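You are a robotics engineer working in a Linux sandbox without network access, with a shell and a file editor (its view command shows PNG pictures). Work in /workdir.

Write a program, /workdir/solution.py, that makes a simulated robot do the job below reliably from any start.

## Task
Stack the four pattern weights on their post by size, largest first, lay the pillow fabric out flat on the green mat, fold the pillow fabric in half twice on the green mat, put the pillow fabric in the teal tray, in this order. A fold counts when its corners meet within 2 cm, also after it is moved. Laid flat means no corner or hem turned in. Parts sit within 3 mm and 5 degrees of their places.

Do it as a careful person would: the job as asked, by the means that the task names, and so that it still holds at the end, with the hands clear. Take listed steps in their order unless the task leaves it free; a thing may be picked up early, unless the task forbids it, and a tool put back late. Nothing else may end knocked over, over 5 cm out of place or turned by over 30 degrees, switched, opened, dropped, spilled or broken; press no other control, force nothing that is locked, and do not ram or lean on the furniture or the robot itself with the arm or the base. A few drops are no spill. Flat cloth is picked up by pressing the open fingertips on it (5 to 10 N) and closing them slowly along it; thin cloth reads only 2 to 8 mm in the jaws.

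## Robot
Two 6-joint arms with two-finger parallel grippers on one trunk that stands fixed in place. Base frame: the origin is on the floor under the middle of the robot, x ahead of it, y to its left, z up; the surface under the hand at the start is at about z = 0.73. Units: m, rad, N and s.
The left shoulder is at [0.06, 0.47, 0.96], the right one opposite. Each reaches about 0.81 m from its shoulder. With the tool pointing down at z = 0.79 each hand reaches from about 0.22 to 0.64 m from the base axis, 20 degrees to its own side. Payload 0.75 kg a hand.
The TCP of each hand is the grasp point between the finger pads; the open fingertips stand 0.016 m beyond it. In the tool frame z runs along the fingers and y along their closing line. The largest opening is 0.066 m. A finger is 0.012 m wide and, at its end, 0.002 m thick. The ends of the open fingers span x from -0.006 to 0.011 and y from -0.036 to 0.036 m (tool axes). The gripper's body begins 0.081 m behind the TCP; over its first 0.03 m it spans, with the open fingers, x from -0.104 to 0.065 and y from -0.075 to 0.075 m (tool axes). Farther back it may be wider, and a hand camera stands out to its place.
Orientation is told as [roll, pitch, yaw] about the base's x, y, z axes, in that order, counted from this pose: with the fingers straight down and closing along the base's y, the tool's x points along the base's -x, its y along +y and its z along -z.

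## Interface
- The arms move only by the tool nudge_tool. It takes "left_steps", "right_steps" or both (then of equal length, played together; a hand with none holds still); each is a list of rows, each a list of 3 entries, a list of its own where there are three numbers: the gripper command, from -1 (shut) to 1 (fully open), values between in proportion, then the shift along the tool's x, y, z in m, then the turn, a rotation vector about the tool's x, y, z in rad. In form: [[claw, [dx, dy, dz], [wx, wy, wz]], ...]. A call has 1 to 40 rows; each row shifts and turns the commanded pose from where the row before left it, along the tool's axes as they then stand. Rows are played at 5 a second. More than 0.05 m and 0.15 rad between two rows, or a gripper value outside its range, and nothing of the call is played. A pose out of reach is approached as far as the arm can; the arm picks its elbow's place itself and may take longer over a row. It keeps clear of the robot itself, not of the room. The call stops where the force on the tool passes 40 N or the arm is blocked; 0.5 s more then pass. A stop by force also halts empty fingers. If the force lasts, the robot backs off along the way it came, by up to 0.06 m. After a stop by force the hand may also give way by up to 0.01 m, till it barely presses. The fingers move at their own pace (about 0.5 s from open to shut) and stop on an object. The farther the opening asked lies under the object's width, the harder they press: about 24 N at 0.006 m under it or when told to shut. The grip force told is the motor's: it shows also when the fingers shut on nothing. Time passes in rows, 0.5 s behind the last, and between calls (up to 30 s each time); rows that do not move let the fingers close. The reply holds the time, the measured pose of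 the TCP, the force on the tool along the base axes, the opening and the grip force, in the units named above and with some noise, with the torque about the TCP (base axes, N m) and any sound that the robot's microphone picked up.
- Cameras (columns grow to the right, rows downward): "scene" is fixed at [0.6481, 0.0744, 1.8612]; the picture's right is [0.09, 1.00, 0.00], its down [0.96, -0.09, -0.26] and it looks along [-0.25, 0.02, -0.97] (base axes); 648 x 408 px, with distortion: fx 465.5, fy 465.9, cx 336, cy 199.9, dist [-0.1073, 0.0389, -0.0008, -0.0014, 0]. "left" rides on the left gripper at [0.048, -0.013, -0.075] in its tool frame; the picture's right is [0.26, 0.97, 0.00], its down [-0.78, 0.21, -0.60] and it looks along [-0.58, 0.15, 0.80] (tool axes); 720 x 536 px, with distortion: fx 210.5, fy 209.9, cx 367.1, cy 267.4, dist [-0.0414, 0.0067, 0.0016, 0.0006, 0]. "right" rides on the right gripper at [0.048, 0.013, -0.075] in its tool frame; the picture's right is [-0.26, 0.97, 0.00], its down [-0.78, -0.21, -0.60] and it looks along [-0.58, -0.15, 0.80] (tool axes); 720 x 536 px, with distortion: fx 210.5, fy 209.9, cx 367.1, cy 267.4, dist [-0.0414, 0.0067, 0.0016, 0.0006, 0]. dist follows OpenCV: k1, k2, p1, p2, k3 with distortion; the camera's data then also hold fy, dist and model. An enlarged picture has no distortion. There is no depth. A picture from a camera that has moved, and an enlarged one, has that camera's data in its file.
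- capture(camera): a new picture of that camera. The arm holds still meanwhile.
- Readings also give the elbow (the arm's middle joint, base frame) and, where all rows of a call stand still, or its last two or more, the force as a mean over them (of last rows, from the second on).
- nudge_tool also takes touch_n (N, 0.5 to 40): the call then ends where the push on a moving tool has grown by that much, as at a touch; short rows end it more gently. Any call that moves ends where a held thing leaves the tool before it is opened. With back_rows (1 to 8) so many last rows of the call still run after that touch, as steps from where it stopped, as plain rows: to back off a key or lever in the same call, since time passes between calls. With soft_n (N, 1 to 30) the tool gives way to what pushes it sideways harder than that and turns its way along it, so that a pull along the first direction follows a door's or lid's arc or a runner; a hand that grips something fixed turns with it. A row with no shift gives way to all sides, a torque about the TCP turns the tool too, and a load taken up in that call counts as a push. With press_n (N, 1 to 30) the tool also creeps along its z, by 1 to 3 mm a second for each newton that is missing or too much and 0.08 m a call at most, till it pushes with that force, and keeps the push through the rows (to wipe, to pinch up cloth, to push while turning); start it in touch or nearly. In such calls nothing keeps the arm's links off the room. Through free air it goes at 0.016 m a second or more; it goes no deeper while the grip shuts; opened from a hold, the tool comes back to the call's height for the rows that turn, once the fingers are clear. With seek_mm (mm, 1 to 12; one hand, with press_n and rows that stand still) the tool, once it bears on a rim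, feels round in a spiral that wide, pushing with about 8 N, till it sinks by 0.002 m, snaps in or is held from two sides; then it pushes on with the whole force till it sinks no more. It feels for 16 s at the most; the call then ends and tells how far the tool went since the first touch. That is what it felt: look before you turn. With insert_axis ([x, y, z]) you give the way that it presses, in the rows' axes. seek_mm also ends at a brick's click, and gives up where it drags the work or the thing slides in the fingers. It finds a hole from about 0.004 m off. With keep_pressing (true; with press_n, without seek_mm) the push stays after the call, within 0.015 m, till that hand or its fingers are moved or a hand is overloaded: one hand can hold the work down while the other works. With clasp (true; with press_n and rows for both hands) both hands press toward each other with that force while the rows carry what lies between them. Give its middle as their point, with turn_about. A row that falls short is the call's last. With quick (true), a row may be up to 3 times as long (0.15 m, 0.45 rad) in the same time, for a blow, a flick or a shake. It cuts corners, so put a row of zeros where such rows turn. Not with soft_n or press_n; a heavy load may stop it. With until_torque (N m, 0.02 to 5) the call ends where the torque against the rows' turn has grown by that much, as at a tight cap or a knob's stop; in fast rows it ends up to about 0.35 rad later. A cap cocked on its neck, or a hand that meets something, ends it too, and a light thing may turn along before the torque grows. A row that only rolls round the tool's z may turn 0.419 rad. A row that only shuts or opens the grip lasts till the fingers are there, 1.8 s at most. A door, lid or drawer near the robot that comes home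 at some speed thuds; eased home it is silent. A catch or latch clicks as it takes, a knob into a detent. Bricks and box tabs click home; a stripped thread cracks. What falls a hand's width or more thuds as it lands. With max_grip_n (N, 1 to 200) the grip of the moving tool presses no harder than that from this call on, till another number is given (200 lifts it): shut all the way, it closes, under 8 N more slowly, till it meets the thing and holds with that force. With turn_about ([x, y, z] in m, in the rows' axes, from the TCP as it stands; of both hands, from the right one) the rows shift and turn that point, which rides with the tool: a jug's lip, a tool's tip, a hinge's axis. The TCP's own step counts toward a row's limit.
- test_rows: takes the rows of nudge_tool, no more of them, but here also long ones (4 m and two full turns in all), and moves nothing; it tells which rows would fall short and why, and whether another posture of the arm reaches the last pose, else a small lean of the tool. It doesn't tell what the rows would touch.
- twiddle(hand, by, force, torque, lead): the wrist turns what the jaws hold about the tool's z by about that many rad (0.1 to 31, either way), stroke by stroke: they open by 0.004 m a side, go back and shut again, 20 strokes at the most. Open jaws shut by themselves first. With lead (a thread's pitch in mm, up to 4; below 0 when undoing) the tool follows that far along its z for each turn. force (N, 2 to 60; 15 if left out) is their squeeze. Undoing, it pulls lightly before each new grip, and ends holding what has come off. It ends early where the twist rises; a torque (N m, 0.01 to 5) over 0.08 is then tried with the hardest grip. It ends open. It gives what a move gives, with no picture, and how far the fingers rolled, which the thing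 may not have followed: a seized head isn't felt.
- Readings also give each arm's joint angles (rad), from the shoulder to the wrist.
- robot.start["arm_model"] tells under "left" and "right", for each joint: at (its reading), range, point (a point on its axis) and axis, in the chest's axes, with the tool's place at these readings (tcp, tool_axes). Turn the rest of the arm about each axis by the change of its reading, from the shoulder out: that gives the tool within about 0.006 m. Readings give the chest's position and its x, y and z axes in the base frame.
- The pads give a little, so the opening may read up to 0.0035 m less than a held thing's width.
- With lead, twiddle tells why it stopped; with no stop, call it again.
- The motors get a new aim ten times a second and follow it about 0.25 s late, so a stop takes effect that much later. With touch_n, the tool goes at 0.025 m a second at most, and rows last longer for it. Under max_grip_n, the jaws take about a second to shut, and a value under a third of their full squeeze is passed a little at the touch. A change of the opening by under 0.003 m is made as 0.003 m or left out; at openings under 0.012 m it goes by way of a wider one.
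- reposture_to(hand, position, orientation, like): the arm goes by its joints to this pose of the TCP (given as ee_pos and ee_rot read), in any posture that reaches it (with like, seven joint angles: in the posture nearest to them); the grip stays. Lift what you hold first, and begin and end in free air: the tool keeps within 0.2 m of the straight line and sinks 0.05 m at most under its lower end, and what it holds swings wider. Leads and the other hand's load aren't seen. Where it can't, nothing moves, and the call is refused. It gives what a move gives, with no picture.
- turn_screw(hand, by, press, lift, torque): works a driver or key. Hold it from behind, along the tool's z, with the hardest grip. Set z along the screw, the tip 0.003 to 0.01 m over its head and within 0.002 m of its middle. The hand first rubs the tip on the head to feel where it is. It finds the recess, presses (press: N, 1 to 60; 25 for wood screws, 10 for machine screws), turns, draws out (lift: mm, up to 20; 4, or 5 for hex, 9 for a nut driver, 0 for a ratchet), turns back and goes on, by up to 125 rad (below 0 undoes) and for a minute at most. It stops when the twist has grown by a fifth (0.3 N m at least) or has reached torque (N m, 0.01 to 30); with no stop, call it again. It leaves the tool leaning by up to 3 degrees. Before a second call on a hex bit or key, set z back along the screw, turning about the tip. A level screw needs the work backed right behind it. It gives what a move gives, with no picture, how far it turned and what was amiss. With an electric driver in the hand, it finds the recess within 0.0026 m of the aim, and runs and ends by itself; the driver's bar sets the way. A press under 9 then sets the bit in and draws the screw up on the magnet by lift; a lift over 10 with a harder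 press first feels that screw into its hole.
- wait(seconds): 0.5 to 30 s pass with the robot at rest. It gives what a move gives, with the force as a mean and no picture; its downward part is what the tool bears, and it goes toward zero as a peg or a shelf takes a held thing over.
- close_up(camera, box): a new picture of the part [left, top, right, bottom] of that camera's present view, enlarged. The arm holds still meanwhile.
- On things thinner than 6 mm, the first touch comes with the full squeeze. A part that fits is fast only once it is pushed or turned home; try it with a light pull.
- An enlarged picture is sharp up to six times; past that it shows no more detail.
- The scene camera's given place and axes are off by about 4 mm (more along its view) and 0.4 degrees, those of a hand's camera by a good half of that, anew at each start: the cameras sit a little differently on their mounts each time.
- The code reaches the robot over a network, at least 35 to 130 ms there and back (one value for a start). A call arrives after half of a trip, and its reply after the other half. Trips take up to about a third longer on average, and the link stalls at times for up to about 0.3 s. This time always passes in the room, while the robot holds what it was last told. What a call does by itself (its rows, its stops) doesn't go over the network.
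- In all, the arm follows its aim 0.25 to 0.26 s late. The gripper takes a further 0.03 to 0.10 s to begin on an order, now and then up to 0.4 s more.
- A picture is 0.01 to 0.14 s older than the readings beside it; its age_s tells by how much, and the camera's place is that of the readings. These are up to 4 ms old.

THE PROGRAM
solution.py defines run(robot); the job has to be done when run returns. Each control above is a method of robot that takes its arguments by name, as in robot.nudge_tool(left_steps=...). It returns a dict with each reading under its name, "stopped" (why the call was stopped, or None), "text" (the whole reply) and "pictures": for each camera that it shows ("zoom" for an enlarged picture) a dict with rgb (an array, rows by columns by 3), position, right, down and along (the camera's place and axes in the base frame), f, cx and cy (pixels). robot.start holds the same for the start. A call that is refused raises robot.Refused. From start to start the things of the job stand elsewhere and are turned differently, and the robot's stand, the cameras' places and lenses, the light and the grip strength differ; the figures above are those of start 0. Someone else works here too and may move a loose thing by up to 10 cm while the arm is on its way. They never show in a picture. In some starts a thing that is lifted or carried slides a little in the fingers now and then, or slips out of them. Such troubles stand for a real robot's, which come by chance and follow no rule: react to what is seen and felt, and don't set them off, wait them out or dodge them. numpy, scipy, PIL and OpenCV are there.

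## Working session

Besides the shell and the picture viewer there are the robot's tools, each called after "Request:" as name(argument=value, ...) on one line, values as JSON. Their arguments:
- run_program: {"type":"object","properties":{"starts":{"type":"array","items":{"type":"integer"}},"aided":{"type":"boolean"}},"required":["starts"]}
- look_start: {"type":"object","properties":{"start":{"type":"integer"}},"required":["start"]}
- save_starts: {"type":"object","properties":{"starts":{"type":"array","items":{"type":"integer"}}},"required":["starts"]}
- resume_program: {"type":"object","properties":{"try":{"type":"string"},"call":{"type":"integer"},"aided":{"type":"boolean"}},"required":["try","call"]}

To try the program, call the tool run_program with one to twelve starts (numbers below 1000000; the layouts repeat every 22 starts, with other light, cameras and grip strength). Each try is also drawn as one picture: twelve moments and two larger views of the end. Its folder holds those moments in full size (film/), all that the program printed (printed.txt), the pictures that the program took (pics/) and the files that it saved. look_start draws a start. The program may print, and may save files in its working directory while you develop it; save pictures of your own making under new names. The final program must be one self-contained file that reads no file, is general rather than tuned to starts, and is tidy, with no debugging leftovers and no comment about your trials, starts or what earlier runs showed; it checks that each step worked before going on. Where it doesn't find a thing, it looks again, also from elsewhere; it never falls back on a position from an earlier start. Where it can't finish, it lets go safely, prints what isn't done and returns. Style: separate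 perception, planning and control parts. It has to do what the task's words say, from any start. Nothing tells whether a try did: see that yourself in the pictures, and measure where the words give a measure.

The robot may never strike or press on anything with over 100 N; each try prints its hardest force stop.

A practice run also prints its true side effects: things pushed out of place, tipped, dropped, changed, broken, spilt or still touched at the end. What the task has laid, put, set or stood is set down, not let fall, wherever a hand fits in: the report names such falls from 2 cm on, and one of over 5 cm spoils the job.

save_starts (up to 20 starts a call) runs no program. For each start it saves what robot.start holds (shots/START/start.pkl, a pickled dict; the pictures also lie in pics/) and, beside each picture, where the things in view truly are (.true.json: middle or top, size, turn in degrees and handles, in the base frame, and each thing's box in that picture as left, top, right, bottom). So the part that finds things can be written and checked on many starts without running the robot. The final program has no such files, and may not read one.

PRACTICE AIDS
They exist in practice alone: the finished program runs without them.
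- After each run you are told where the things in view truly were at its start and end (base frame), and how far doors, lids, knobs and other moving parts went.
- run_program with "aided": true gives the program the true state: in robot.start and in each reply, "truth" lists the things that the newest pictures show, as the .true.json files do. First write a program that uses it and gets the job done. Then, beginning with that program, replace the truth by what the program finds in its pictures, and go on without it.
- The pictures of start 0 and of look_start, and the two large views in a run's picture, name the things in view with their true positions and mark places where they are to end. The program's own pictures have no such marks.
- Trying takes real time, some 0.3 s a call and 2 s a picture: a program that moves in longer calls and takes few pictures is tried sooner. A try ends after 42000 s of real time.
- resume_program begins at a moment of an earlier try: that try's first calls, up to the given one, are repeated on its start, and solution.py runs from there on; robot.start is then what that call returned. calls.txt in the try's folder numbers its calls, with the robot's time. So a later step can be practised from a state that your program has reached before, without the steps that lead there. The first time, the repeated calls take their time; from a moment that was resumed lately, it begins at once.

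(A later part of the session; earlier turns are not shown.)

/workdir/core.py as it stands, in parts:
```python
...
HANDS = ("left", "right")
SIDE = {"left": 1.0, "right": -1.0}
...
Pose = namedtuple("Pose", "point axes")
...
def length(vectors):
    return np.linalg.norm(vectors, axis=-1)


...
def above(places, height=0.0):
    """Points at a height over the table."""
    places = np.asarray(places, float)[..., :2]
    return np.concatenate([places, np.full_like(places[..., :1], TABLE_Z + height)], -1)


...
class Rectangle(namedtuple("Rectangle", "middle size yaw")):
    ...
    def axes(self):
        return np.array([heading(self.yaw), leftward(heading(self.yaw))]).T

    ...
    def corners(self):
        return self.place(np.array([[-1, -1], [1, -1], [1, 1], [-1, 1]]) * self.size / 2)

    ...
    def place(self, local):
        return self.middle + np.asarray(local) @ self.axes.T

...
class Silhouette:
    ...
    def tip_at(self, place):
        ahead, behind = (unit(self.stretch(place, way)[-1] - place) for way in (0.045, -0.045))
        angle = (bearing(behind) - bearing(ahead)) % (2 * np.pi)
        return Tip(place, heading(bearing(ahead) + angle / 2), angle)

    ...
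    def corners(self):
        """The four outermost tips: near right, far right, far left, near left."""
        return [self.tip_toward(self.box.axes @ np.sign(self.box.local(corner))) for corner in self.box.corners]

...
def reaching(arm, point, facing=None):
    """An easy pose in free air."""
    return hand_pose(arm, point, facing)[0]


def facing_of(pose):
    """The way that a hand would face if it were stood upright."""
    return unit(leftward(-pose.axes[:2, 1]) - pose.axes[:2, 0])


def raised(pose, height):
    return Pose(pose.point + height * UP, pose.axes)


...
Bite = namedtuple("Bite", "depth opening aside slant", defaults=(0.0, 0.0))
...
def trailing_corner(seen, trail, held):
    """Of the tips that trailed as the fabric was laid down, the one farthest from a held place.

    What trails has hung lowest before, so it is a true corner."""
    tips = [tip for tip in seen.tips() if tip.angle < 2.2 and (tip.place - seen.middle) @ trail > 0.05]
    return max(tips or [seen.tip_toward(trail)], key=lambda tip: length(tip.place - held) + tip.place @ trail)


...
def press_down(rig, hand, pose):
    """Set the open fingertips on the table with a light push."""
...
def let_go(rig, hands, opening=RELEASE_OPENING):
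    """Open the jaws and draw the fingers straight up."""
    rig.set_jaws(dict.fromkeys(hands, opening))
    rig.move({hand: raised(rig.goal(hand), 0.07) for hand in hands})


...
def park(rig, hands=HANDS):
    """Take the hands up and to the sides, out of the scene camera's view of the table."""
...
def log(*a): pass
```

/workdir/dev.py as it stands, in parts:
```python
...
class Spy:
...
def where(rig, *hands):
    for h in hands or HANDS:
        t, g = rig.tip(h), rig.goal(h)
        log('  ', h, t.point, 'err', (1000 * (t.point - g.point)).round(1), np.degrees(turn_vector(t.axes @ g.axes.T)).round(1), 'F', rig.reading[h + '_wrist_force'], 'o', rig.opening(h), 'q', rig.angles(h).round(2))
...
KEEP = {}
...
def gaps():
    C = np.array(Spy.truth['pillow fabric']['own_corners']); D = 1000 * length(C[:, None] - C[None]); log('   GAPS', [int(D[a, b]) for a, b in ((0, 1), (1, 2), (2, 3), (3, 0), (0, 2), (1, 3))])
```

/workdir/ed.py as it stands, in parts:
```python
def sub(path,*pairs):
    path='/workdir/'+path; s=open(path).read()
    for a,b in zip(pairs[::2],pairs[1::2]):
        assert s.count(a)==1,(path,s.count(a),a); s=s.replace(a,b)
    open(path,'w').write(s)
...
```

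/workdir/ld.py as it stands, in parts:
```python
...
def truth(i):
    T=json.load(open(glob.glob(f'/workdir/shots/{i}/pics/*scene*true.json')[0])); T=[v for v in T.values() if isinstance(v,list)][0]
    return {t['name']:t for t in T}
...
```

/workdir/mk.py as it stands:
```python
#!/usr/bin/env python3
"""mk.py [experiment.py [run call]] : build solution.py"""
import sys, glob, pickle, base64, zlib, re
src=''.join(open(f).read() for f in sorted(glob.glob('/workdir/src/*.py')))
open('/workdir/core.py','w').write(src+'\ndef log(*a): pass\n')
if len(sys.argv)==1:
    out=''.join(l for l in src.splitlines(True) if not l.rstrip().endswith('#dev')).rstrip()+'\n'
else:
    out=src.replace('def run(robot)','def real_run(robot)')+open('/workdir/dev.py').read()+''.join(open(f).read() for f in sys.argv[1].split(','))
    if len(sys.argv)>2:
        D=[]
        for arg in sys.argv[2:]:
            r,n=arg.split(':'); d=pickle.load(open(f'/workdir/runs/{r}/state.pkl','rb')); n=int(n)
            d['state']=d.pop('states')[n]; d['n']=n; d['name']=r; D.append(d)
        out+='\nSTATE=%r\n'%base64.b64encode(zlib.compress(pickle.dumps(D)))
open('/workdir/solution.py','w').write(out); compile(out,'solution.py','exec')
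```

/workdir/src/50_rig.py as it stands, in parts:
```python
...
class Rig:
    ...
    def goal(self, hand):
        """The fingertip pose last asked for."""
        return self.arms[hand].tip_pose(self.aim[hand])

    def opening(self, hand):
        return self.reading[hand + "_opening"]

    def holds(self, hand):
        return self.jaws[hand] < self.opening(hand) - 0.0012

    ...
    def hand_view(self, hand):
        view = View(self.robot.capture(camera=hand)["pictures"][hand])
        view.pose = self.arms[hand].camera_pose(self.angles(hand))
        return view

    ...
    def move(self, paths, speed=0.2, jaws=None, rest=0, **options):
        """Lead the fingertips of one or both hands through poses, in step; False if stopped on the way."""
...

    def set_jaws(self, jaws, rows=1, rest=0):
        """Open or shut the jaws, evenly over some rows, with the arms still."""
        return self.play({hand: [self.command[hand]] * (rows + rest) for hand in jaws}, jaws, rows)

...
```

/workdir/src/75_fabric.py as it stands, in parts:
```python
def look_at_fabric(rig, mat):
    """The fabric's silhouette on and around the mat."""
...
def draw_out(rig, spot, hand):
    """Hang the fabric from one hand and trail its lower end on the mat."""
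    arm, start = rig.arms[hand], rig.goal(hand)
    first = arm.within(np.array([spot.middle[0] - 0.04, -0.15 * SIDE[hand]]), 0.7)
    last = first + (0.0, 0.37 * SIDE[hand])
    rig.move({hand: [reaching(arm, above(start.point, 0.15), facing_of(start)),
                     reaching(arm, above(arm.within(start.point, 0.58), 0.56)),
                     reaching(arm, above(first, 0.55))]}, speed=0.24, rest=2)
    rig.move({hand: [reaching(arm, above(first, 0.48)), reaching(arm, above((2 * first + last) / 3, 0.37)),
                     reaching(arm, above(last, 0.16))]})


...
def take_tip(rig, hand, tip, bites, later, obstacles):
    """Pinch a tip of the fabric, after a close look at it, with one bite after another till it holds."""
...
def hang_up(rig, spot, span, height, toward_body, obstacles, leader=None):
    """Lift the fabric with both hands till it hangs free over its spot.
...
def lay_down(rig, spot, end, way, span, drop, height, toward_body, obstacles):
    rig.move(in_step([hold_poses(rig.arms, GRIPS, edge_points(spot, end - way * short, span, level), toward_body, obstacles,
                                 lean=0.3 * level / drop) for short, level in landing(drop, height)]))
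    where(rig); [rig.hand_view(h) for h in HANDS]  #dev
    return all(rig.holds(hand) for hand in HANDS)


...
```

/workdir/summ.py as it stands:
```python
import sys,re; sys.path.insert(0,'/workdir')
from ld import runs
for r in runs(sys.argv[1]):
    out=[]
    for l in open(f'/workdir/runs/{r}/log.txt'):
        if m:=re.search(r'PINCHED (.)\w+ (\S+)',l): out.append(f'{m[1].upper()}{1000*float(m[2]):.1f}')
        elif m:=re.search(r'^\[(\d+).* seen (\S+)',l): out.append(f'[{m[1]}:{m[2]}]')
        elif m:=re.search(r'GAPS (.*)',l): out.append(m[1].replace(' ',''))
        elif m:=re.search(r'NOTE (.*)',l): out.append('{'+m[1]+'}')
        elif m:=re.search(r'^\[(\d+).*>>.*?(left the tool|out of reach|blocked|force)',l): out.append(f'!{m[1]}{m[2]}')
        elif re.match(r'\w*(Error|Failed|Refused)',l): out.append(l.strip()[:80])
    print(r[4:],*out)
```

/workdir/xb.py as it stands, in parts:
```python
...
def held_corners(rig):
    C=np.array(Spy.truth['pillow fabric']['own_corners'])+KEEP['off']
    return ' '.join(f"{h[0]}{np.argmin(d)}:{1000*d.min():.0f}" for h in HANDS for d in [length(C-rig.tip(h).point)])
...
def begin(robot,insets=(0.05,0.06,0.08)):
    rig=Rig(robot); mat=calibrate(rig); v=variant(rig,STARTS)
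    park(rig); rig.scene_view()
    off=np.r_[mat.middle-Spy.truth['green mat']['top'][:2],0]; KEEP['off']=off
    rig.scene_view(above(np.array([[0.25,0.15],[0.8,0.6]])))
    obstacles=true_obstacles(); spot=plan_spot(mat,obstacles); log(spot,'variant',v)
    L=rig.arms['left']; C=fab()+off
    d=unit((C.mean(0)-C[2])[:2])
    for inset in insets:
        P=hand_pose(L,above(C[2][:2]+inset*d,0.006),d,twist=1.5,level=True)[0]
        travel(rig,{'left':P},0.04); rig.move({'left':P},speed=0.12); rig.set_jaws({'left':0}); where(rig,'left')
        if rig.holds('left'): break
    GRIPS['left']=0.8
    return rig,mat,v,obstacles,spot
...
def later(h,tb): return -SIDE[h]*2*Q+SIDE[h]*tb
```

View /workdir/tmp/a.png

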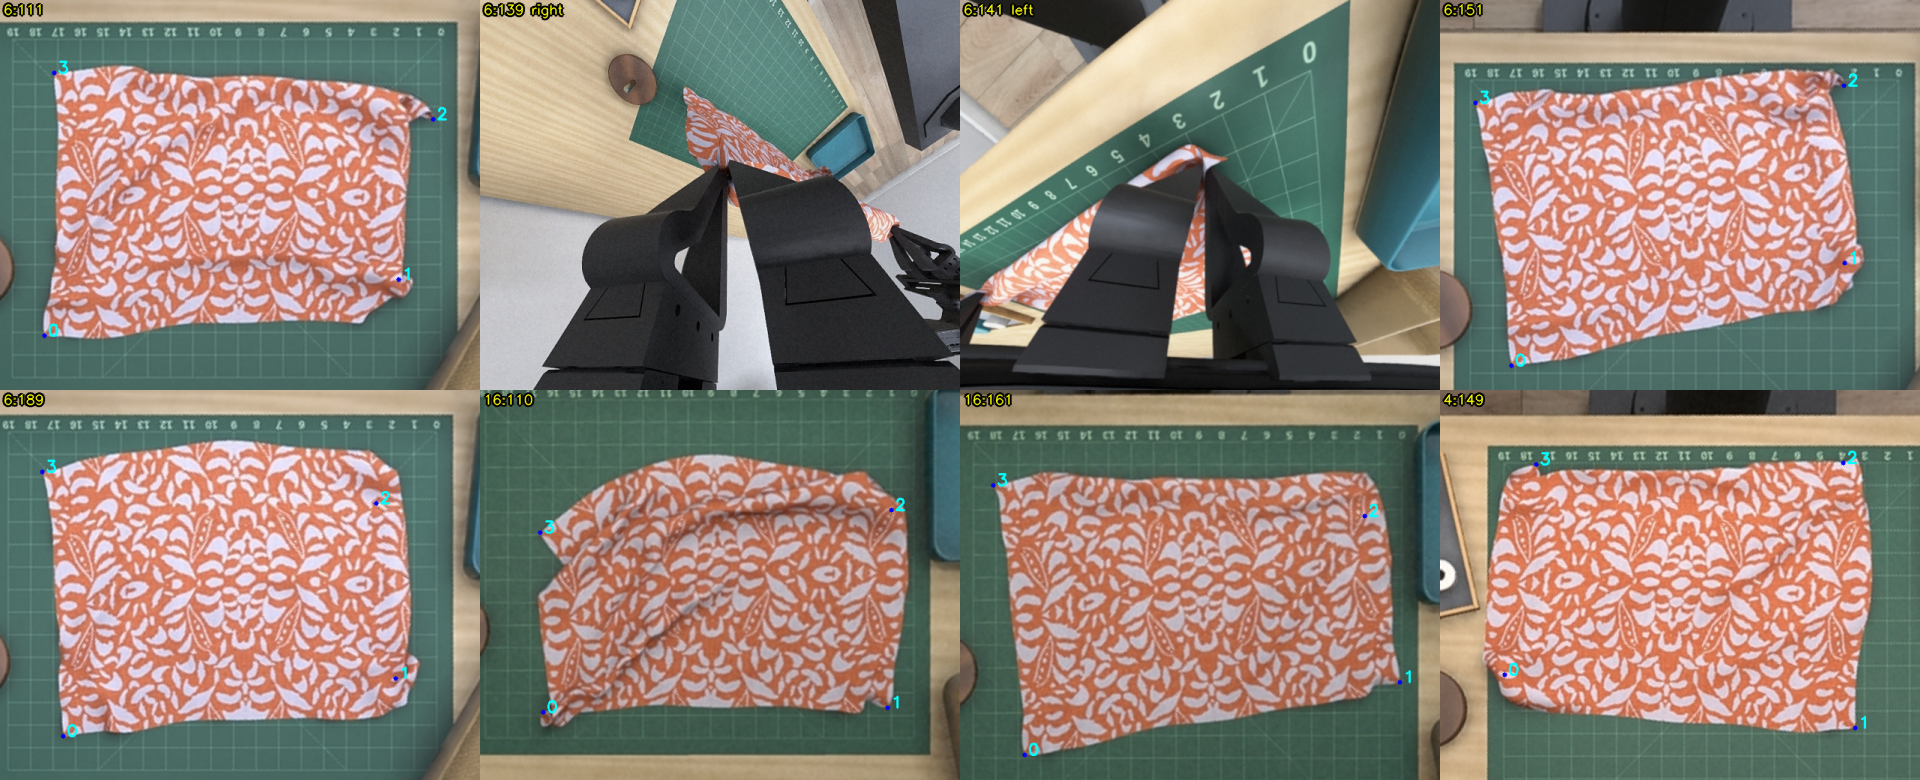

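```bash
cd /workdir; python - <<'E'
from ed import *
sub('src/75_fabric.py','first + (0.0, 0.37 * SIDE[hand])','first + (0.0, 0.43 * SIDE[hand])',
'''reaching(arm, above(first, 0.48)), reaching(arm, above((2 * first + last) / 3, 0.37)),
                     reaching(arm, above(last, 0.16))]''','''reaching(arm, above(first, 0.51)), reaching(arm, above((2 * first + last) / 3, 0.43)),
                     reaching(arm, above(last, 0.2))]''')
sub('src/50_rig.py','def set_jaws(self, jaws, rows=1, rest=0):','def set_jaws(self, jaws, rows=1, rest=0, **options):','for hand in jaws}, jaws, rows)','for hand in jaws}, jaws, rows, **options)')
sub('xb.py',"rig.set_jaws({'left':0}); where(rig,'left')\n        if rig.holds('left'): break","KEEP['v']=v; shut(rig,'left'); rig.move({'left':raised(P,0.09)}); rig.hand_view('left'); log('PINCHED left',rig.opening('left'))\n        if Spy.truth['pillow fabric']['top_z']>0.8: break")
E
cat > e12.py <<'E'
STARTS=[0,1,2,3,4,5,6,7,10,13,16,18]
def shut(rig,hand):
    ask,force=[(0.0005,0),(0.0012,0),(0.002,0),(0,2),(0,5),(0,10)][KEEP['v']%6]
    t=Spy.t; rig.set_jaws({hand:ask},**({'max_grip_n':force} if force else {}))
    log('NOTE',f"o{1000*rig.opening(hand):.1f} F{rig.reading[hand+'_gripper_force']} t{Spy.t-t:.0f}")
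def pinch_up(rig,hand,pose):
    press_down(rig,hand,pose); shut(rig,hand)
    rig.move({hand:raised(pose,0.04)},speed=0.1); rig.hand_view(hand)
    C=np.array(Spy.truth['pillow fabric']['own_corners'])+KEEP['off']; d=length(C-rig.tip(hand).point)
    ok=(d.min()<0.06 and C[d.argmin(),2]>0.745) or rig.opening(hand)>rig.jaws[hand]+0.0012
    log('PINCHED',hand,rig.opening(hand))
    if not ok: log('NOTE miss')
    return ok
def spread(robot):
    rig,mat,v,obstacles,spot=begin(robot); ahead,across=spot.axes.T
    rough=[Bite(0.028,0.046),Bite(0.036,0.054),Bite(0.045,0.06)] if v<6 else [Bite(0.03,0.048,0,2*Q),Bite(0.036,0.056,0,2*Q),Bite(0.036,0.054)]
    hand,other='left','right'
    for k in range(2):
        draw_out(rig,spot,hand); seen=look_at_fabric(rig,mat)
        tip=seen.tip_at(seen.rim[np.argmax(length(seen.rim-rig.goal(hand).point[:2]))])
        assert take_tip(rig,other,tip,rough,later(other,0),obstacles)
        if k==0:
            g=rig.goal(hand); rig.move({hand:reaching(rig.arms[hand],above(spot.place((0.0,0.14)),0.09)),other:reaching(rig.arms[other],above(spot.place((-0.04,-0.15)),0.15),facing_of(rig.goal(other)))})
            let_go(rig,[hand]); park(rig,[hand])
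        hand,other=other,hand
    hang_up(rig,spot,0.43,0.36,0,obstacles); rig.hand_view('left'); log('NOTE',held_corners(rig))
    lay_down(rig,spot,-0.11,-1,0.43,0.26,0.04,0,obstacles)
    let_go(rig,['left']); park(rig,['left']); seen=look_at_fabric(rig,mat)
    assert take_tip(rig,'left',trailing_corner(seen,ahead,rig.goal('right').point[:2]),rough,later('left',-Q),obstacles)
    hang_up(rig,spot,0.35,0.38,-Q,obstacles,'left'); rig.hand_view('left'); log('NOTE',held_corners(rig))
    lay_down(rig,spot,0.13,1,0.35,0.295,0.015,-Q,obstacles)
    let_go(rig,HANDS,0.056); park(rig); seen=look_at_fabric(rig,mat); gaps()
    for way in (-1,):
        if seen.area<0.09: return
        c=seen.corners()
        for h,tip in zip(HANDS[::-1],c[1:3] if way>0 else c[::3]):
            s=SIDE[h]*way
            assert take_tip(rig,h,tip,[Bite(0.032,0.048,s*0.015,-s*Q)]+rough[1:],later(h,-way*Q),obstacles)
            if h=='right': rig.move({h:Pose(rig.goal(h).point+[0,0.03,0],rig.goal(h).axes)})
        hang_up(rig,spot,0.33,0.36,-way*Q,obstacles); rig.hand_view('left'); log('NOTE',held_corners(rig))
        lay_down(rig,spot,way*0.14,way,0.33,0.3,0.012,-way*Q,obstacles)
        let_go(rig,HANDS,0.056); park(rig); seen=look_at_fabric(rig,mat); gaps()
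def main(robot): spread(robot)
E
./mk.py xb.py,e12.py
```

```text
(no output)
```

Request:
run_program(starts=[0,1,2,3,4,5,6,7,10,13,16,18], aided=true)

```text
start 0: the program ran to its end; ended at 136 s after 95 calls; force stops 0; side effects: none; picture: runs/017_start0/film.png
truly, at the start (base frame, m): weight post middle [0.554, -0.252, 0.772], turned 93.0 degrees; large pattern weight middle [0.424, -0.294, 0.744], turned -69.0 degrees; medium pattern weight middle [0.313, -0.263, 0.744], turned -69.0 degrees; small pattern weight middle [0.332, -0.328, 0.744], turned -79.0 degrees; tiny pattern weight middle [0.396, -0.222, 0.744], turned -69.0 degrees; pillow fabric middle [0.685, 0.479, 0.753], its own corners [[0.739, 0.59, 0.745], [0.573, 0.54, 0.739], [0.615, 0.371, 0.739], [0.809, 0.431, 0.747]], 27% lying open; green mat top [0.475, 0.075, 0.73], turned 90.0 degrees; fabric tray top [0.39, 0.48, 0.734], turned -93.0 degrees; pattern weight tray middle [0.369, -0.283, 0.736], turned -69.0 degrees; teal tray middle [0.39, 0.48, 0.75], turned -93.0 degrees
truly, at the end (base frame, m): weight post middle [0.554, -0.252, 0.772], turned 93.0 degrees; large pattern weight middle [0.424, -0.294, 0.744], turned -69.0 degrees; medium pattern weight middle [0.313, -0.263, 0.744], turned -69.0 degrees; small pattern weight middle [0.332, -0.328, 0.744], turned -79.0 degrees; tiny pattern weight middle [0.396, -0.222, 0.744], turned -69.0 degrees; pillow fabric middle [0.541, 0.036, 0.74], its own corners [[0.481, -0.185, 0.758], [0.599, 0.21, 0.734], [0.614, 0.257, 0.731], [0.503, -0.141, 0.733]], 31% lying open; green mat top [0.475, 0.075, 0.73], turned 90.0 degrees; fabric tray top [0.39, 0.48, 0.734], turned -93.0 degrees; pattern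 weight tray middle [0.369, -0.283, 0.736], turned -69.0 degrees; teal tray middle [0.39, 0.48, 0.75], turned -93.0 degrees

start 1: the program ran to its end; ended at 140 s after 94 calls; force stops 0; side effects: none; picture: runs/017_start1/film.png
truly, at the start (base frame, m): weight post middle [0.565, -0.33, 0.772], turned -36.0 degrees; large pattern weight middle [0.407, -0.416, 0.744], turned -94.0 degrees; medium pattern weight middle [0.318, -0.342, 0.744], turned -94.0 degrees; small pattern weight middle [0.332, -0.428, 0.744], turned -92.0 degrees; tiny pattern weight middle [0.412, -0.339, 0.744], turned -94.0 degrees; pillow fabric middle [0.647, 0.384, 0.753], its own corners [[0.761, 0.43, 0.745], [0.605, 0.505, 0.739], [0.523, 0.352, 0.739], [0.706, 0.266, 0.747]], 28% lying open; green mat top [0.475, -0.025, 0.73], turned 90.0 degrees; fabric tray top [0.37, 0.328, 0.734], turned -85.0 degrees; pattern weight tray middle [0.362, -0.383, 0.736], turned -94.0 degrees; teal tray middle [0.37, 0.328, 0.75], turned -85.0 degrees
truly, at the end (base frame, m): weight post middle [0.531, -0.405, 0.772], turned -37.0 degrees; large pattern weight middle [0.407, -0.416, 0.744], turned -94.0 degrees; medium pattern weight middle [0.318, -0.342, 0.744], turned -94.0 degrees; small pattern weight middle [0.332, -0.428, 0.744], turned -92.0 degrees; tiny pattern weight middle [0.412, -0.339, 0.744], turned -94.0 degrees; pillow fabric middle [0.531, 0.028, 0.742], its own corners [[0.601, -0.235, 0.734], [0.606, 0.132, 0.734], [0.46, 0.205, 0.747], [0.472, 0.022, 0.749]], 30% lying open; green mat top [0.475, -0.025, 0.73], turned 90.0 degrees; fabric tray top [0.37, 0.328, 0.734], turned -85.0 degrees; teal tray middle [0.37, 0.328, 0.75], turned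 -85.0 degrees; pattern weight tray middle [0.362, -0.383, 0.736], turned -94.0 degrees

start 2: the program ran to its end; ended at 94 s after 88 calls; force stops 1, the hardest at 40 N; side effects: pillow fabric is still touched; picture: runs/017_start2/film.png
truly, at the start (base frame, m): weight post middle [0.533, -0.404, 0.772], turned 109.0 degrees; large pattern weight middle [0.398, -0.451, 0.744], turned -98.0 degrees; medium pattern weight middle [0.315, -0.371, 0.744], turned -98.0 degrees; small pattern weight middle [0.305, -0.449, 0.744], turned -98.0 degrees; tiny pattern weight middle [0.409, -0.375, 0.744], turned -98.0 degrees; pillow fabric middle [0.696, 0.342, 0.753], its own corners [[0.748, 0.454, 0.745], [0.583, 0.402, 0.739], [0.628, 0.234, 0.739], [0.82, 0.296, 0.747]], 27% lying open; green mat top [0.475, -0.025, 0.73], turned 90.0 degrees; fabric tray top [0.383, 0.321, 0.734], turned -81.0 degrees; pattern weight tray middle [0.356, -0.415, 0.736], turned -98.0 degrees; teal tray middle [0.383, 0.321, 0.75], turned -81.0 degrees
truly, at the end (base frame, m): weight post middle [0.533, -0.404, 0.772], turned 109.0 degrees; large pattern weight middle [0.398, -0.451, 0.744], turned -98.0 degrees; medium pattern weight middle [0.315, -0.371, 0.744], turned -98.0 degrees; small pattern weight middle [0.305, -0.449, 0.744], turned -98.0 degrees; tiny pattern weight middle [0.409, -0.375, 0.744], turned -98.0 degrees; pillow fabric middle [0.471, 0.217, 0.793], its own corners [[0.557, 0.016, 0.738], [0.342, 0.318, 0.74], [0.408, 0.272, 0.937], [0.437, 0.109, 0.731]], 29% lying open; green mat top [0.475, -0.025, 0.73], turned 90.0 degrees; fabric tray top [0.383, 0.321, 0.734], turned -81.0 degrees; teal tray middle [0.383, 0.321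, 0.75], turned -81.0 degrees; remnant basket middle [0.697, 0.336, 0.76], turned -73.0 degrees
Traceback (most recent call last):
  File "solution.py", line 1025, in run
    try: main(spy)
         ~~~~^^^^^
  File "solution.py", line 1109, in main
    def main(robot): spread(robot)
                     ~~~~~~^^^^^^^
  File "solution.py", line 1087, in spread
    assert take_tip(rig,other,tip,rough,later(other,0),obstacles)
           ~~~~~~~~^^^^^^^^^^^^^^^^^^^^^^^^^^^^^^^^^^^^^^^^^^^^^^
AssertionError

start 3: the program ran to its end; ended at 67 s after 59 calls; force stops 0; side effects: none; picture: runs/017_start3/film.png
truly, at the start (base frame, m): weight post middle [0.569, -0.28, 0.772], turned -178.0 degrees; large pattern weight middle [0.437, -0.342, 0.744], turned -105.0 degrees; medium pattern weight middle [0.365, -0.253, 0.744], turned -105.0 degrees; small pattern weight middle [0.331, -0.317, 0.744], turned -63.0 degrees; tiny pattern weight middle [0.457, -0.268, 0.744], turned -105.0 degrees; pillow fabric middle [0.679, 0.483, 0.753], its own corners [[0.743, 0.588, 0.745], [0.573, 0.554, 0.739], [0.599, 0.382, 0.739], [0.798, 0.424, 0.747]], 28% lying open; green mat top [0.475, 0.075, 0.73], turned 90.0 degrees; fabric tray top [0.384, 0.413, 0.734], turned -91.0 degrees; teal tray middle [0.384, 0.413, 0.75], turned -91.0 degrees; pattern weight tray middle [0.399, -0.301, 0.736], turned -105.0 degrees; remnant basket middle [0.681, 0.48, 0.76], turned -80.0 degrees
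truly, at the end (base frame, m): weight post middle [0.569, -0.28, 0.772], turned -178.0 degrees; large pattern weight middle [0.437, -0.342, 0.744], turned -105.0 degrees; medium pattern weight middle [0.365, -0.253, 0.744], turned -105.0 degrees; small pattern weight middle [0.331, -0.317, 0.744], turned -63.0 degrees; tiny pattern weight middle [0.457, -0.268, 0.744], turned -105.0 degrees; pillow fabric middle [0.679, 0.483, 0.751], its own corners [[0.744, 0.588, 0.745], [0.574, 0.555, 0.739], [0.599, 0.379, 0.735], [0.798, 0.424, 0.747]], 28% lying open; green mat top [0.475, 0.075, 0.73], turned 90.0 degrees; fabric tray top [0.384, 0.413, 0.734], turned -91.0 degrees; teal tray middle [0.384, 0.413, 0.75], turned -91.0 degrees; remnant basket middle [0.681, 0.48, 0.76], turned -80.0 degrees; pattern weight tray middle [0.399, -0.301, 0.736], turned -105.0 degrees
Traceback (most recent call last):
  File "solution.py", line 1025, in run
    try: main(spy)
         ~~~~^^^^^
  File "solution.py", line 1109, in main
    def main(robot): spread(robot)
                     ~~~~~~^^^^^^^
  File "solution.py", line 1087, in spread
    assert take_tip(rig,other,tip,rough,later(other,0),obstacles)
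           ~~~~~~~~^^^^^^^^^^^^^^^^^^^^^^^^^^^^^^^^^^^^^^^^^^^^^^
AssertionError

start 4: the program ran to its end; ended at 73 s after 59 calls; force stops 0; side effects: none; picture: runs/017_start4/film.png
truly, at the start (base frame, m): weight post middle [0.562, -0.352, 0.772], turned 2.0 degrees; large pattern weight middle [0.422, -0.427, 0.744], turned 68.0 degrees; medium pattern weight middle [0.327, -0.363, 0.744], turned -77.0 degrees; small pattern weight middle [0.344, -0.439, 0.744], turned -77.0 degrees; tiny pattern weight middle [0.415, -0.334, 0.744], turned -77.0 degrees; pillow fabric middle [0.63, 0.399, 0.753], its own corners [[0.716, 0.488, 0.745], [0.543, 0.493, 0.739], [0.53, 0.319, 0.739], [0.733, 0.315, 0.747]], 27% lying open; green mat top [0.475, -0.025, 0.73], turned 90.0 degrees; fabric tray top [0.368, 0.356, 0.734], turned -88.0 degrees; teal tray middle [0.368, 0.356, 0.75], turned -88.0 degrees; pattern weight tray middle [0.38, -0.39, 0.736], turned -77.0 degrees
truly, at the end (base frame, m): weight post middle [0.562, -0.352, 0.772], turned 2.0 degrees; large pattern weight middle [0.422, -0.427, 0.744], turned 68.0 degrees; medium pattern weight middle [0.327, -0.363, 0.744], turned -77.0 degrees; small pattern weight middle [0.344, -0.439, 0.744], turned -77.0 degrees; tiny pattern weight middle [0.415, -0.334, 0.744], turned -77.0 degrees; pillow fabric middle [0.631, 0.399, 0.751], its own corners [[0.717, 0.488, 0.745], [0.544, 0.493, 0.739], [0.533, 0.319, 0.735], [0.733, 0.315, 0.746]], 28% lying open; green mat top [0.475, -0.025, 0.73], turned 90.0 degrees; fabric tray top [0.368, 0.356, 0.734], turned -88.0 degrees; teal tray middle [0.368, 0.356, 0.75], turned -88.0 degrees; remnant basket middle [0.631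, 0.396, 0.76], turned -93.0 degrees; pattern weight tray middle [0.38, -0.39, 0.736], turned -77.0 degrees
Traceback (most recent call last):
  File "solution.py", line 1025, in run
    try: main(spy)
         ~~~~^^^^^
  File "solution.py", line 1109, in main
    def main(robot): spread(robot)
                     ~~~~~~^^^^^^^
  File "solution.py", line 1087, in spread
    assert take_tip(rig,other,tip,rough,later(other,0),obstacles)
           ~~~~~~~~^^^^^^^^^^^^^^^^^^^^^^^^^^^^^^^^^^^^^^^^^^^^^^
AssertionError

start 5: the program ran to its end; ended at 134 s after 92 calls; force stops 0; side effects: none; picture: runs/017_start5/film.png
truly, at the start (base frame, m): weight post middle [0.574, -0.277, 0.772], turned -60.0 degrees; large pattern weight middle [0.427, -0.377, 0.744], turned -82.0 degrees; medium pattern weight middle [0.344, -0.328, 0.744], turned -149.0 degrees; small pattern weight middle [0.337, -0.4, 0.744], turned -82.0 degrees; tiny pattern weight middle [0.419, -0.289, 0.744], turned 31.0 degrees; pillow fabric middle [0.681, 0.433, 0.753], its own corners [[0.752, 0.534, 0.745], [0.58, 0.512, 0.739], [0.595, 0.338, 0.739], [0.795, 0.366, 0.747]], 27% lying open; green mat top [0.475, 0.025, 0.73], turned 90.0 degrees; fabric tray top [0.385, 0.411, 0.734], turned -86.0 degrees; pattern weight tray middle [0.377, -0.354, 0.736], turned -82.0 degrees
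truly, at the end (base frame, m): weight post middle [0.574, -0.277, 0.772], turned -60.0 degrees; large pattern weight middle [0.427, -0.377, 0.744], turned -82.0 degrees; medium pattern weight middle [0.344, -0.328, 0.744], turned -149.0 degrees; small pattern weight middle [0.337, -0.4, 0.744], turned -82.0 degrees; tiny pattern weight middle [0.419, -0.289, 0.744], turned 31.0 degrees; pillow fabric middle [0.557, 0.065, 0.736], its own corners [[0.618, -0.208, 0.731], [0.659, 0.215, 0.734], [0.4, 0.177, 0.735], [0.521, 0.04, 0.732]], 45% lying open; green mat top [0.475, 0.025, 0.73], turned 90.0 degrees; fabric tray top [0.385, 0.411, 0.734], turned -86.0 degrees; pattern weight tray middle [0.377, -0.354, 0.736], turned -82.0 degrees; teal tray middle [0.385, 0.411, 0.75], turned -86.0 degrees

start 6: the program ran to its end; ended at 182 s after 129 calls; force stops 0; side effects: none; picture: runs/017_start6/film.png
truly, at the start (base frame, m): weight post middle [0.544, -0.309, 0.772], turned -153.0 degrees; large pattern weight middle [0.416, -0.442, 0.744], turned -94.0 degrees; medium pattern weight middle [0.328, -0.368, 0.744], turned -94.0 degrees; small pattern weight middle [0.325, -0.454, 0.744], turned -151.0 degrees; tiny pattern weight middle [0.421, -0.365, 0.744], turned -94.0 degrees; pillow fabric middle [0.656, 0.328, 0.753], its own corners [[0.773, 0.368, 0.745], [0.621, 0.451, 0.739], [0.53, 0.303, 0.739], [0.709, 0.207, 0.747]], 27% lying open; green mat top [0.475, -0.025, 0.73], turned 90.0 degrees; fabric tray top [0.366, 0.381, 0.734], turned -96.0 degrees; teal tray middle [0.366, 0.381, 0.75], turned -96.0 degrees; pattern weight tray middle [0.371, -0.409, 0.736], turned -94.0 degrees
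truly, at the end (base frame, m): weight post middle [0.661, -0.226, 0.772], turned -137.0 degrees; large pattern weight middle [0.416, -0.442, 0.744], turned -94.0 degrees; medium pattern weight middle [0.328, -0.368, 0.744], turned -94.0 degrees; small pattern weight middle [0.325, -0.454, 0.744], turned -151.0 degrees; tiny pattern weight middle [0.421, -0.365, 0.744], turned -94.0 degrees; pillow fabric middle [0.506, -0.056, 0.734], its own corners [[0.665, -0.269, 0.767], [0.643, 0.141, 0.734], [0.349, 0.147, 0.731], [0.365, -0.267, 0.731]], 94% lying open; green mat top [0.475, -0.025, 0.73], turned 90.0 degrees; fabric tray top [0.366, 0.381, 0.734], turned -96.0 degrees; teal tray middle [0.366, 0.381, 0.75], turned -96.0 degrees; pattern weight tray middle [0.371, -0.409, 0.736], turned -94.0 degrees

start 7: the program ran to its end; ended at 164 s after 118 calls; force stops 0; side effects: none; picture: runs/017_start7/film.png
truly, at the start (base frame, m): weight post middle [0.573, -0.366, 0.772], turned 131.0 degrees; large pattern weight middle [0.403, -0.447, 0.744], turned -94.0 degrees; medium pattern weight middle [0.324, -0.37, 0.744], turned 111.0 degrees; small pattern weight middle [0.325, -0.443, 0.744], turned 1.0 degrees; tiny pattern weight middle [0.408, -0.371, 0.744], turned -94.0 degrees; pillow fabric middle [0.65, 0.318, 0.753], its own corners [[0.746, 0.395, 0.745], [0.574, 0.422, 0.739], [0.54, 0.251, 0.739], [0.741, 0.222, 0.747]], 27% lying open; green mat top [0.475, -0.025, 0.73], turned 90.0 degrees; fabric tray top [0.394, 0.366, 0.734], turned -94.0 degrees; pattern weight tray middle [0.358, -0.414, 0.736], turned -94.0 degrees; teal tray middle [0.394, 0.366, 0.75], turned -94.0 degrees; remnant basket middle [0.65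, 0.315, 0.76], turned -100.0 degrees
truly, at the end (base frame, m): weight post middle [0.573, -0.366, 0.772], turned 131.0 degrees; large pattern weight middle [0.403, -0.447, 0.744], turned -94.0 degrees; medium pattern weight middle [0.324, -0.37, 0.744], turned 111.0 degrees; small pattern weight middle [0.325, -0.443, 0.744], turned 1.0 degrees; tiny pattern weight middle [0.408, -0.371, 0.744], turned -94.0 degrees; pillow fabric middle [0.456, -0.061, 0.733], its own corners [[0.606, -0.281, 0.732], [0.575, 0.128, 0.731], [0.291, 0.133, 0.741], [0.311, -0.266, 0.732]], 94% lying open; green mat top [0.475, -0.025, 0.73], turned 90.0 degrees; fabric tray top [0.394, 0.366, 0.734], turned -94.0 degrees; pattern weight tray middle [0.358, -0.414, 0.736], turned -94.0 degrees; teal tray middle [0.394, 0.366, 0.75], turned -94.0 degrees

start 10: the program ran to its end; ended at 91 s after 83 calls; force stops 0; side effects: pillow fabric is still touched; picture: runs/017_start10/film.png
truly, at the start (base frame, m): weight post middle [0.583, -0.274, 0.772], turned 79.0 degrees; large pattern weight middle [0.467, -0.388, 0.744], turned -84.0 degrees; medium pattern weight middle [0.367, -0.329, 0.744], turned -84.0 degrees; small pattern weight middle [0.375, -0.407, 0.744], turned -84.0 degrees; tiny pattern weight middle [0.477, -0.314, 0.744], turned 145.0 degrees; pillow fabric middle [0.664, 0.413, 0.753], its own corners [[0.736, 0.513, 0.745], [0.564, 0.493, 0.739], [0.577, 0.319, 0.739], [0.778, 0.345, 0.747]], 27% lying open; green mat top [0.525, 0.025, 0.73], turned 90.0 degrees; fabric tray top [0.407, 0.382, 0.734], turned -88.0 degrees; teal tray middle [0.407, 0.382, 0.75], turned -88.0 degrees; pattern weight tray middle [0.417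, -0.363, 0.736], turned -84.0 degrees
truly, at the end (base frame, m): weight post middle [0.583, -0.274, 0.772], turned 79.0 degrees; large pattern weight middle [0.467, -0.388, 0.744], turned -84.0 degrees; medium pattern weight middle [0.367, -0.329, 0.744], turned -84.0 degrees; small pattern weight middle [0.375, -0.407, 0.744], turned -84.0 degrees; tiny pattern weight middle [0.477, -0.314, 0.744], turned 145.0 degrees; pillow fabric middle [0.478, 0.233, 0.791], its own corners [[0.509, 0.059, 0.731], [0.403, 0.229, 0.748], [0.415, 0.324, 0.862], [0.445, 0.091, 0.738]], 22% lying open; green mat top [0.525, 0.025, 0.73], turned 90.0 degrees; fabric tray top [0.407, 0.382, 0.734], turned -88.0 degrees; teal tray middle [0.407, 0.382, 0.75], turned -88.0 degrees; remnant basket middle [0.666, 0.41, 0.76], turned -84.0 degrees
Traceback (most recent call last):
  File "solution.py", line 1025, in run
    try: main(spy)
         ~~~~^^^^^
  File "solution.py", line 1109, in main
    def main(robot): spread(robot)
                     ~~~~~~^^^^^^^
  File "solution.py", line 1087, in spread
    assert take_tip(rig,other,tip,rough,later(other,0),obstacles)
           ~~~~~~~~^^^^^^^^^^^^^^^^^^^^^^^^^^^^^^^^^^^^^^^^^^^^^^
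AssertionError

start 13: the program ran to its end; ended at 66 s after 59 calls; force stops 0; side effects: none; picture: runs/017_start13/film.png
truly, at the start (base frame, m): weight post middle [0.573, -0.384, 0.772], turned 38.0 degrees; large pattern weight middle [0.407, -0.437, 0.744], turned -86.0 degrees; medium pattern weight middle [0.309, -0.376, 0.744], turned -86.0 degrees; small pattern weight middle [0.315, -0.454, 0.744], turned -86.0 degrees; tiny pattern weight middle [0.401, -0.36, 0.744], turned -86.0 degrees; pillow fabric middle [0.607, 0.377, 0.753], its own corners [[0.681, 0.475, 0.745], [0.509, 0.459, 0.739], [0.518, 0.285, 0.739], [0.719, 0.306, 0.747]], 27% lying open; green mat top [0.475, -0.025, 0.73], turned 90.0 degrees; fabric tray top [0.357, 0.369, 0.734], turned -91.0 degrees; teal tray middle [0.357, 0.369, 0.75], turned -91.0 degrees; pattern weight tray middle [0.358, -0.41, 0.736], turned -86.0 degrees
truly, at the end (base frame, m): weight post middle [0.573, -0.384, 0.772], turned 38.0 degrees; large pattern weight middle [0.407, -0.437, 0.744], turned -86.0 degrees; medium pattern weight middle [0.309, -0.376, 0.744], turned -86.0 degrees; small pattern weight middle [0.315, -0.454, 0.744], turned -86.0 degrees; tiny pattern weight middle [0.401, -0.36, 0.744], turned -86.0 degrees; pillow fabric middle [0.608, 0.377, 0.751], its own corners [[0.682, 0.475, 0.745], [0.51, 0.459, 0.739], [0.517, 0.284, 0.735], [0.719, 0.306, 0.747]], 27% lying open; green mat top [0.475, -0.025, 0.73], turned 90.0 degrees; fabric tray top [0.357, 0.369, 0.734], turned -91.0 degrees; teal tray middle [0.357, 0.369, 0.75], turned -91.0 degrees; remnant basket middle [0.608, 0.374, 0.76], turned -86.0 degrees; pattern weight tray middle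 [0.358, -0.41, 0.736], turned -86.0 degrees
Traceback (most recent call last):
  File "solution.py", line 1025, in run
    try: main(spy)
         ~~~~^^^^^
  File "solution.py", line 1109, in main
    def main(robot): spread(robot)
                     ~~~~~~^^^^^^^
  File "solution.py", line 1087, in spread
    assert take_tip(rig,other,tip,rough,later(other,0),obstacles)
           ~~~~~~~~^^^^^^^^^^^^^^^^^^^^^^^^^^^^^^^^^^^^^^^^^^^^^^
AssertionError

start 16: the program ran to its end; ended at 174 s after 116 calls; force stops 0; side effects: none; picture: runs/017_start16/film.png
truly, at the start (base frame, m): weight post middle [0.544, -0.306, 0.772], turned 114.0 degrees; large pattern weight middle [0.413, -0.442, 0.744], turned -95.0 degrees; medium pattern weight middle [0.327, -0.365, 0.744], turned -95.0 degrees; small pattern weight middle [0.32, -0.443, 0.744], turned -95.0 degrees; tiny pattern weight middle [0.398, -0.353, 0.744], turned 51.0 degrees; pillow fabric middle [0.684, 0.364, 0.753], its own corners [[0.747, 0.47, 0.745], [0.577, 0.434, 0.739], [0.606, 0.262, 0.739], [0.804, 0.306, 0.747]], 27% lying open; green mat top [0.475, -0.025, 0.73], turned 90.0 degrees; fabric tray top [0.37, 0.356, 0.734], turned -90.0 degrees; teal tray middle [0.37, 0.356, 0.75], turned -90.0 degrees; pattern weight tray middle [0.369, -0.407, 0.736], turned -95.0 degrees
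truly, at the end (base frame, m): weight post middle [0.544, -0.306, 0.772], turned 114.0 degrees; large pattern weight middle [0.413, -0.442, 0.744], turned -95.0 degrees; medium pattern weight middle [0.327, -0.365, 0.744], turned -95.0 degrees; small pattern weight middle [0.32, -0.443, 0.744], turned -95.0 degrees; tiny pattern weight middle [0.398, -0.353, 0.744], turned 51.0 degrees; pillow fabric middle [0.459, -0.023, 0.734], its own corners [[0.615, -0.223, 0.731], [0.544, 0.185, 0.731], [0.377, 0.177, 0.731], [0.342, -0.235, 0.731]], 83% lying open; green mat top [0.475, -0.025, 0.73], turned 90.0 degrees; fabric tray top [0.37, 0.356, 0.734], turned -90.0 degrees; teal tray middle [0.37, 0.356, 0.75], turned -90.0 degrees; pattern weight tray middle [0.369, -0.407, 0.736], turned -95.0 degrees

start 18: the program ran to its end; ended at 106 s after 76 calls; force stops 0; side effects: pillow fabric is still touched; picture: runs/017_start18/film.png
truly, at the start (base frame, m): weight post middle [0.583, -0.378, 0.772], turned -35.0 degrees; large pattern weight middle [0.452, -0.415, 0.744], turned -93.0 degrees; medium pattern weight middle [0.366, -0.35, 0.744], turned 42.0 degrees; small pattern weight middle [0.359, -0.421, 0.744], turned -93.0 degrees; tiny pattern weight middle [0.456, -0.338, 0.744], turned -93.0 degrees; pillow fabric middle [0.634, 0.409, 0.753], its own corners [[0.729, 0.487, 0.745], [0.557, 0.511, 0.739], [0.525, 0.34, 0.739], [0.726, 0.314, 0.747]], 27% lying open; green mat top [0.475, -0.025, 0.73], turned 90.0 degrees; fabric tray top [0.378, 0.379, 0.734], turned -94.0 degrees; pattern weight tray middle [0.407, -0.383, 0.736], turned -93.0 degrees
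truly, at the end (base frame, m): weight post middle [0.583, -0.378, 0.772], turned -35.0 degrees; large pattern weight middle [0.452, -0.415, 0.744], turned -93.0 degrees; medium pattern weight middle [0.366, -0.35, 0.744], turned 42.0 degrees; small pattern weight middle [0.359, -0.421, 0.744], turned -93.0 degrees; tiny pattern weight middle [0.456, -0.338, 0.744], turned -93.0 degrees; pillow fabric middle [0.375, -0.066, 0.737], its own corners [[0.34, -0.264, 0.746], [0.412, 0.085, 0.731], [0.38, 0.189, 0.731], [0.526, -0.223, 0.731]], 54% lying open; green mat top [0.475, -0.025, 0.73], turned 90.0 degrees; fabric tray top [0.378, 0.379, 0.734], turned -94.0 degrees; pattern weight tray middle [0.407, -0.383, 0.736], turned -93.0 degrees; teal tray middle [0.378, 0.379, 0.75], turned -94.0 degrees
Traceback (most recent call last):
  File "solution.py", line 1025, in run
    try: main(spy)
         ~~~~^^^^^
  File "solution.py", line 1109, in main
    def main(robot): spread(robot)
                     ~~~~~~^^^^^^^
  File "solution.py", line 1095, in spread
    assert take_tip(rig,'left',trailing_corner(seen,ahead,rig.goal('right').point[:2]),rough,later('left',-Q),obstacles)
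           ~~~~~~~~^^^^^^^^^^^^^^^^^^^^^^^^^^^^^^^^^^^^^^^^^^^^^^^^^^^^^^^^^^^^^^^^^^^^^^^^^^^^^^^^^^^^^^^^^^^^^^^^^^^^^
AssertionError
```

```bash
cd /workdir; python summ.py '017*'; python tops.py '017*' 40 190
```

```text
start0 {o3.2 F24.4 t3} L3.1 [46:0.031] {o7.4 F3.3 t6} R2.7 [63:0.0369] {o3.2 F23.6 t1} L3.2 {l1:61 r3:75} [79:0.0537] {o3.5 F2.8 t6} L2.0 {l2:29 r3:72} [95:0.0406] [412,49,413,55,462,363]
start1 {o2.4 F33.7 t1} L2.4 [46:0.0234] {o2.0 F9.8 t6} R2.0 [60:0.0479] {o2.4 F4.1 t6} L1.7 {l2:24 r0:21} [78:0.0493] {o3.4 F6.8 t6} L3.1 {l1:34 r0:22} [94:0.0378] [367,163,183,287,462,174]
start2 !41force {o30.3 F0.1 t1} L2.7 {o3.7 F8.4 t2} L3.1 [52:0.0401] {o2.0 F0.1 t2} R2.0 {miss} {o2.0 F0.1 t2} R2.0 {miss} {o1.0 F0.0 t1} R1.0 {miss} AssertionError
start3 {o36.7 F1.5 t1} !42left the tool L12.3 {o35.0 F2.3 t1} !48left the tool L11.0 {o36.0 F2.2 t1} !54left the tool L10.7 [59:0.0029] {unreachable right [0.75 0.43]} AssertionError
start4 {o15.1 F3.9 t2} !42left the tool L0.0 {o31.0 F3.9 t1} !48left the tool L10.8 {o37.4 F2.6 t6} !54left the tool L16.9 [59:0.0032] {unreachable right [0.74 0.33]} AssertionError
start5 {o9.0 F8.2 t4} L2.5 [46:0.0385] {o4.3 F11.2 t4} R4.3 [60:0.043] {o2.2 F11.6 t4} L2.2 {l2:40 r0:33} [76:0.0689] {o2.2 F12.4 t4} L1.8 {l1:28 r0:34} [92:0.0586] [424,261,182,266,442,222]
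start6 {o4.4 F7.4 t6} L2.2 [46:0.0372] {o3.0 F15.4 t6} R3.0 [60:0.0481] {o2.2 F12.4 t6} L1.9 {l2:18 r0:14} [76:0.0641] {o0.0 F25.2 t1} L0.0 {miss} {o4.4 F3.5 t6} L2.2 {l1:17 r0:12} [105:0.1206] [383,268,420,255,480,478] {o2.2 F8.0 t6} R2.2 {o2.2 F12.7 t6} L2.2 {l2:27 r3:19} [129:0.129] [411,294,414,302,523,493]
start7 {o2.1 F32.4 t2} L2.1 [46:0.0377] {o2.3 F10.5 t6} R2.1 [60:0.0456] {o1.5 F32.8 t2} L1.5 {l2:15 r0:5} [76:0.0737] {o2.3 F28.7 t2} L2.3 {l1:14 r0:7} [92:0.1306] [350,286,434,294,503,468] {o2.1 F32.7 t2} R1.9 {o1.7 F33.2 t1} L1.7 {l2:32 r3:22} [118:0.1279] [410,284,399,295,520,474]
start10 {o3.1 F5.5 t2} L2.5 !44left the tool [47:0.0353] {o1.6 F0.1 t1} R1.6 {miss} {o2.3 F0.0 t1} R2.3 {miss} {o2.5 F0.1 t1} R2.5 {miss} AssertionError
start13 {o36.9 F2.6 t2} !42left the tool L12.0 {o31.6 F2.8 t1} !48left the tool L5.1 {o35.1 F2.1 t1} !54left the tool L16.1 [59:0.0079] {unreachable right [0.71 0.32]} AssertionError
start16 {o10.4 F3.7 t3} L3.3 [46:0.0448] {o2.1 F10.8 t4} R2.1 [60:0.0551] {o2.0 F14.8 t4} L1.9 {l2:19 r0:26} [76:0.0725] {o3.4 F4.1 t4} L2.4 {l1:38 r0:25} [92:0.1102] [412,162,402,231,468,432] {o6.0 F7.0 t4} R2.3 {o11.2 F3.0 t4} L3.4 {l2:45 r3:18} [116:0.1127] [414,167,413,273,465,466]
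start18 {o14.4 F5.6 t3} L2.2 [46:0.0424] {o2.2 F11.4 t4} R2.2 [60:0.028] {o2.2 F11.1 t4} L2.2 {l1:114 r0:31} [76:0.0624] {unreachable left [ 0.53 -0.21]} AssertionError
```

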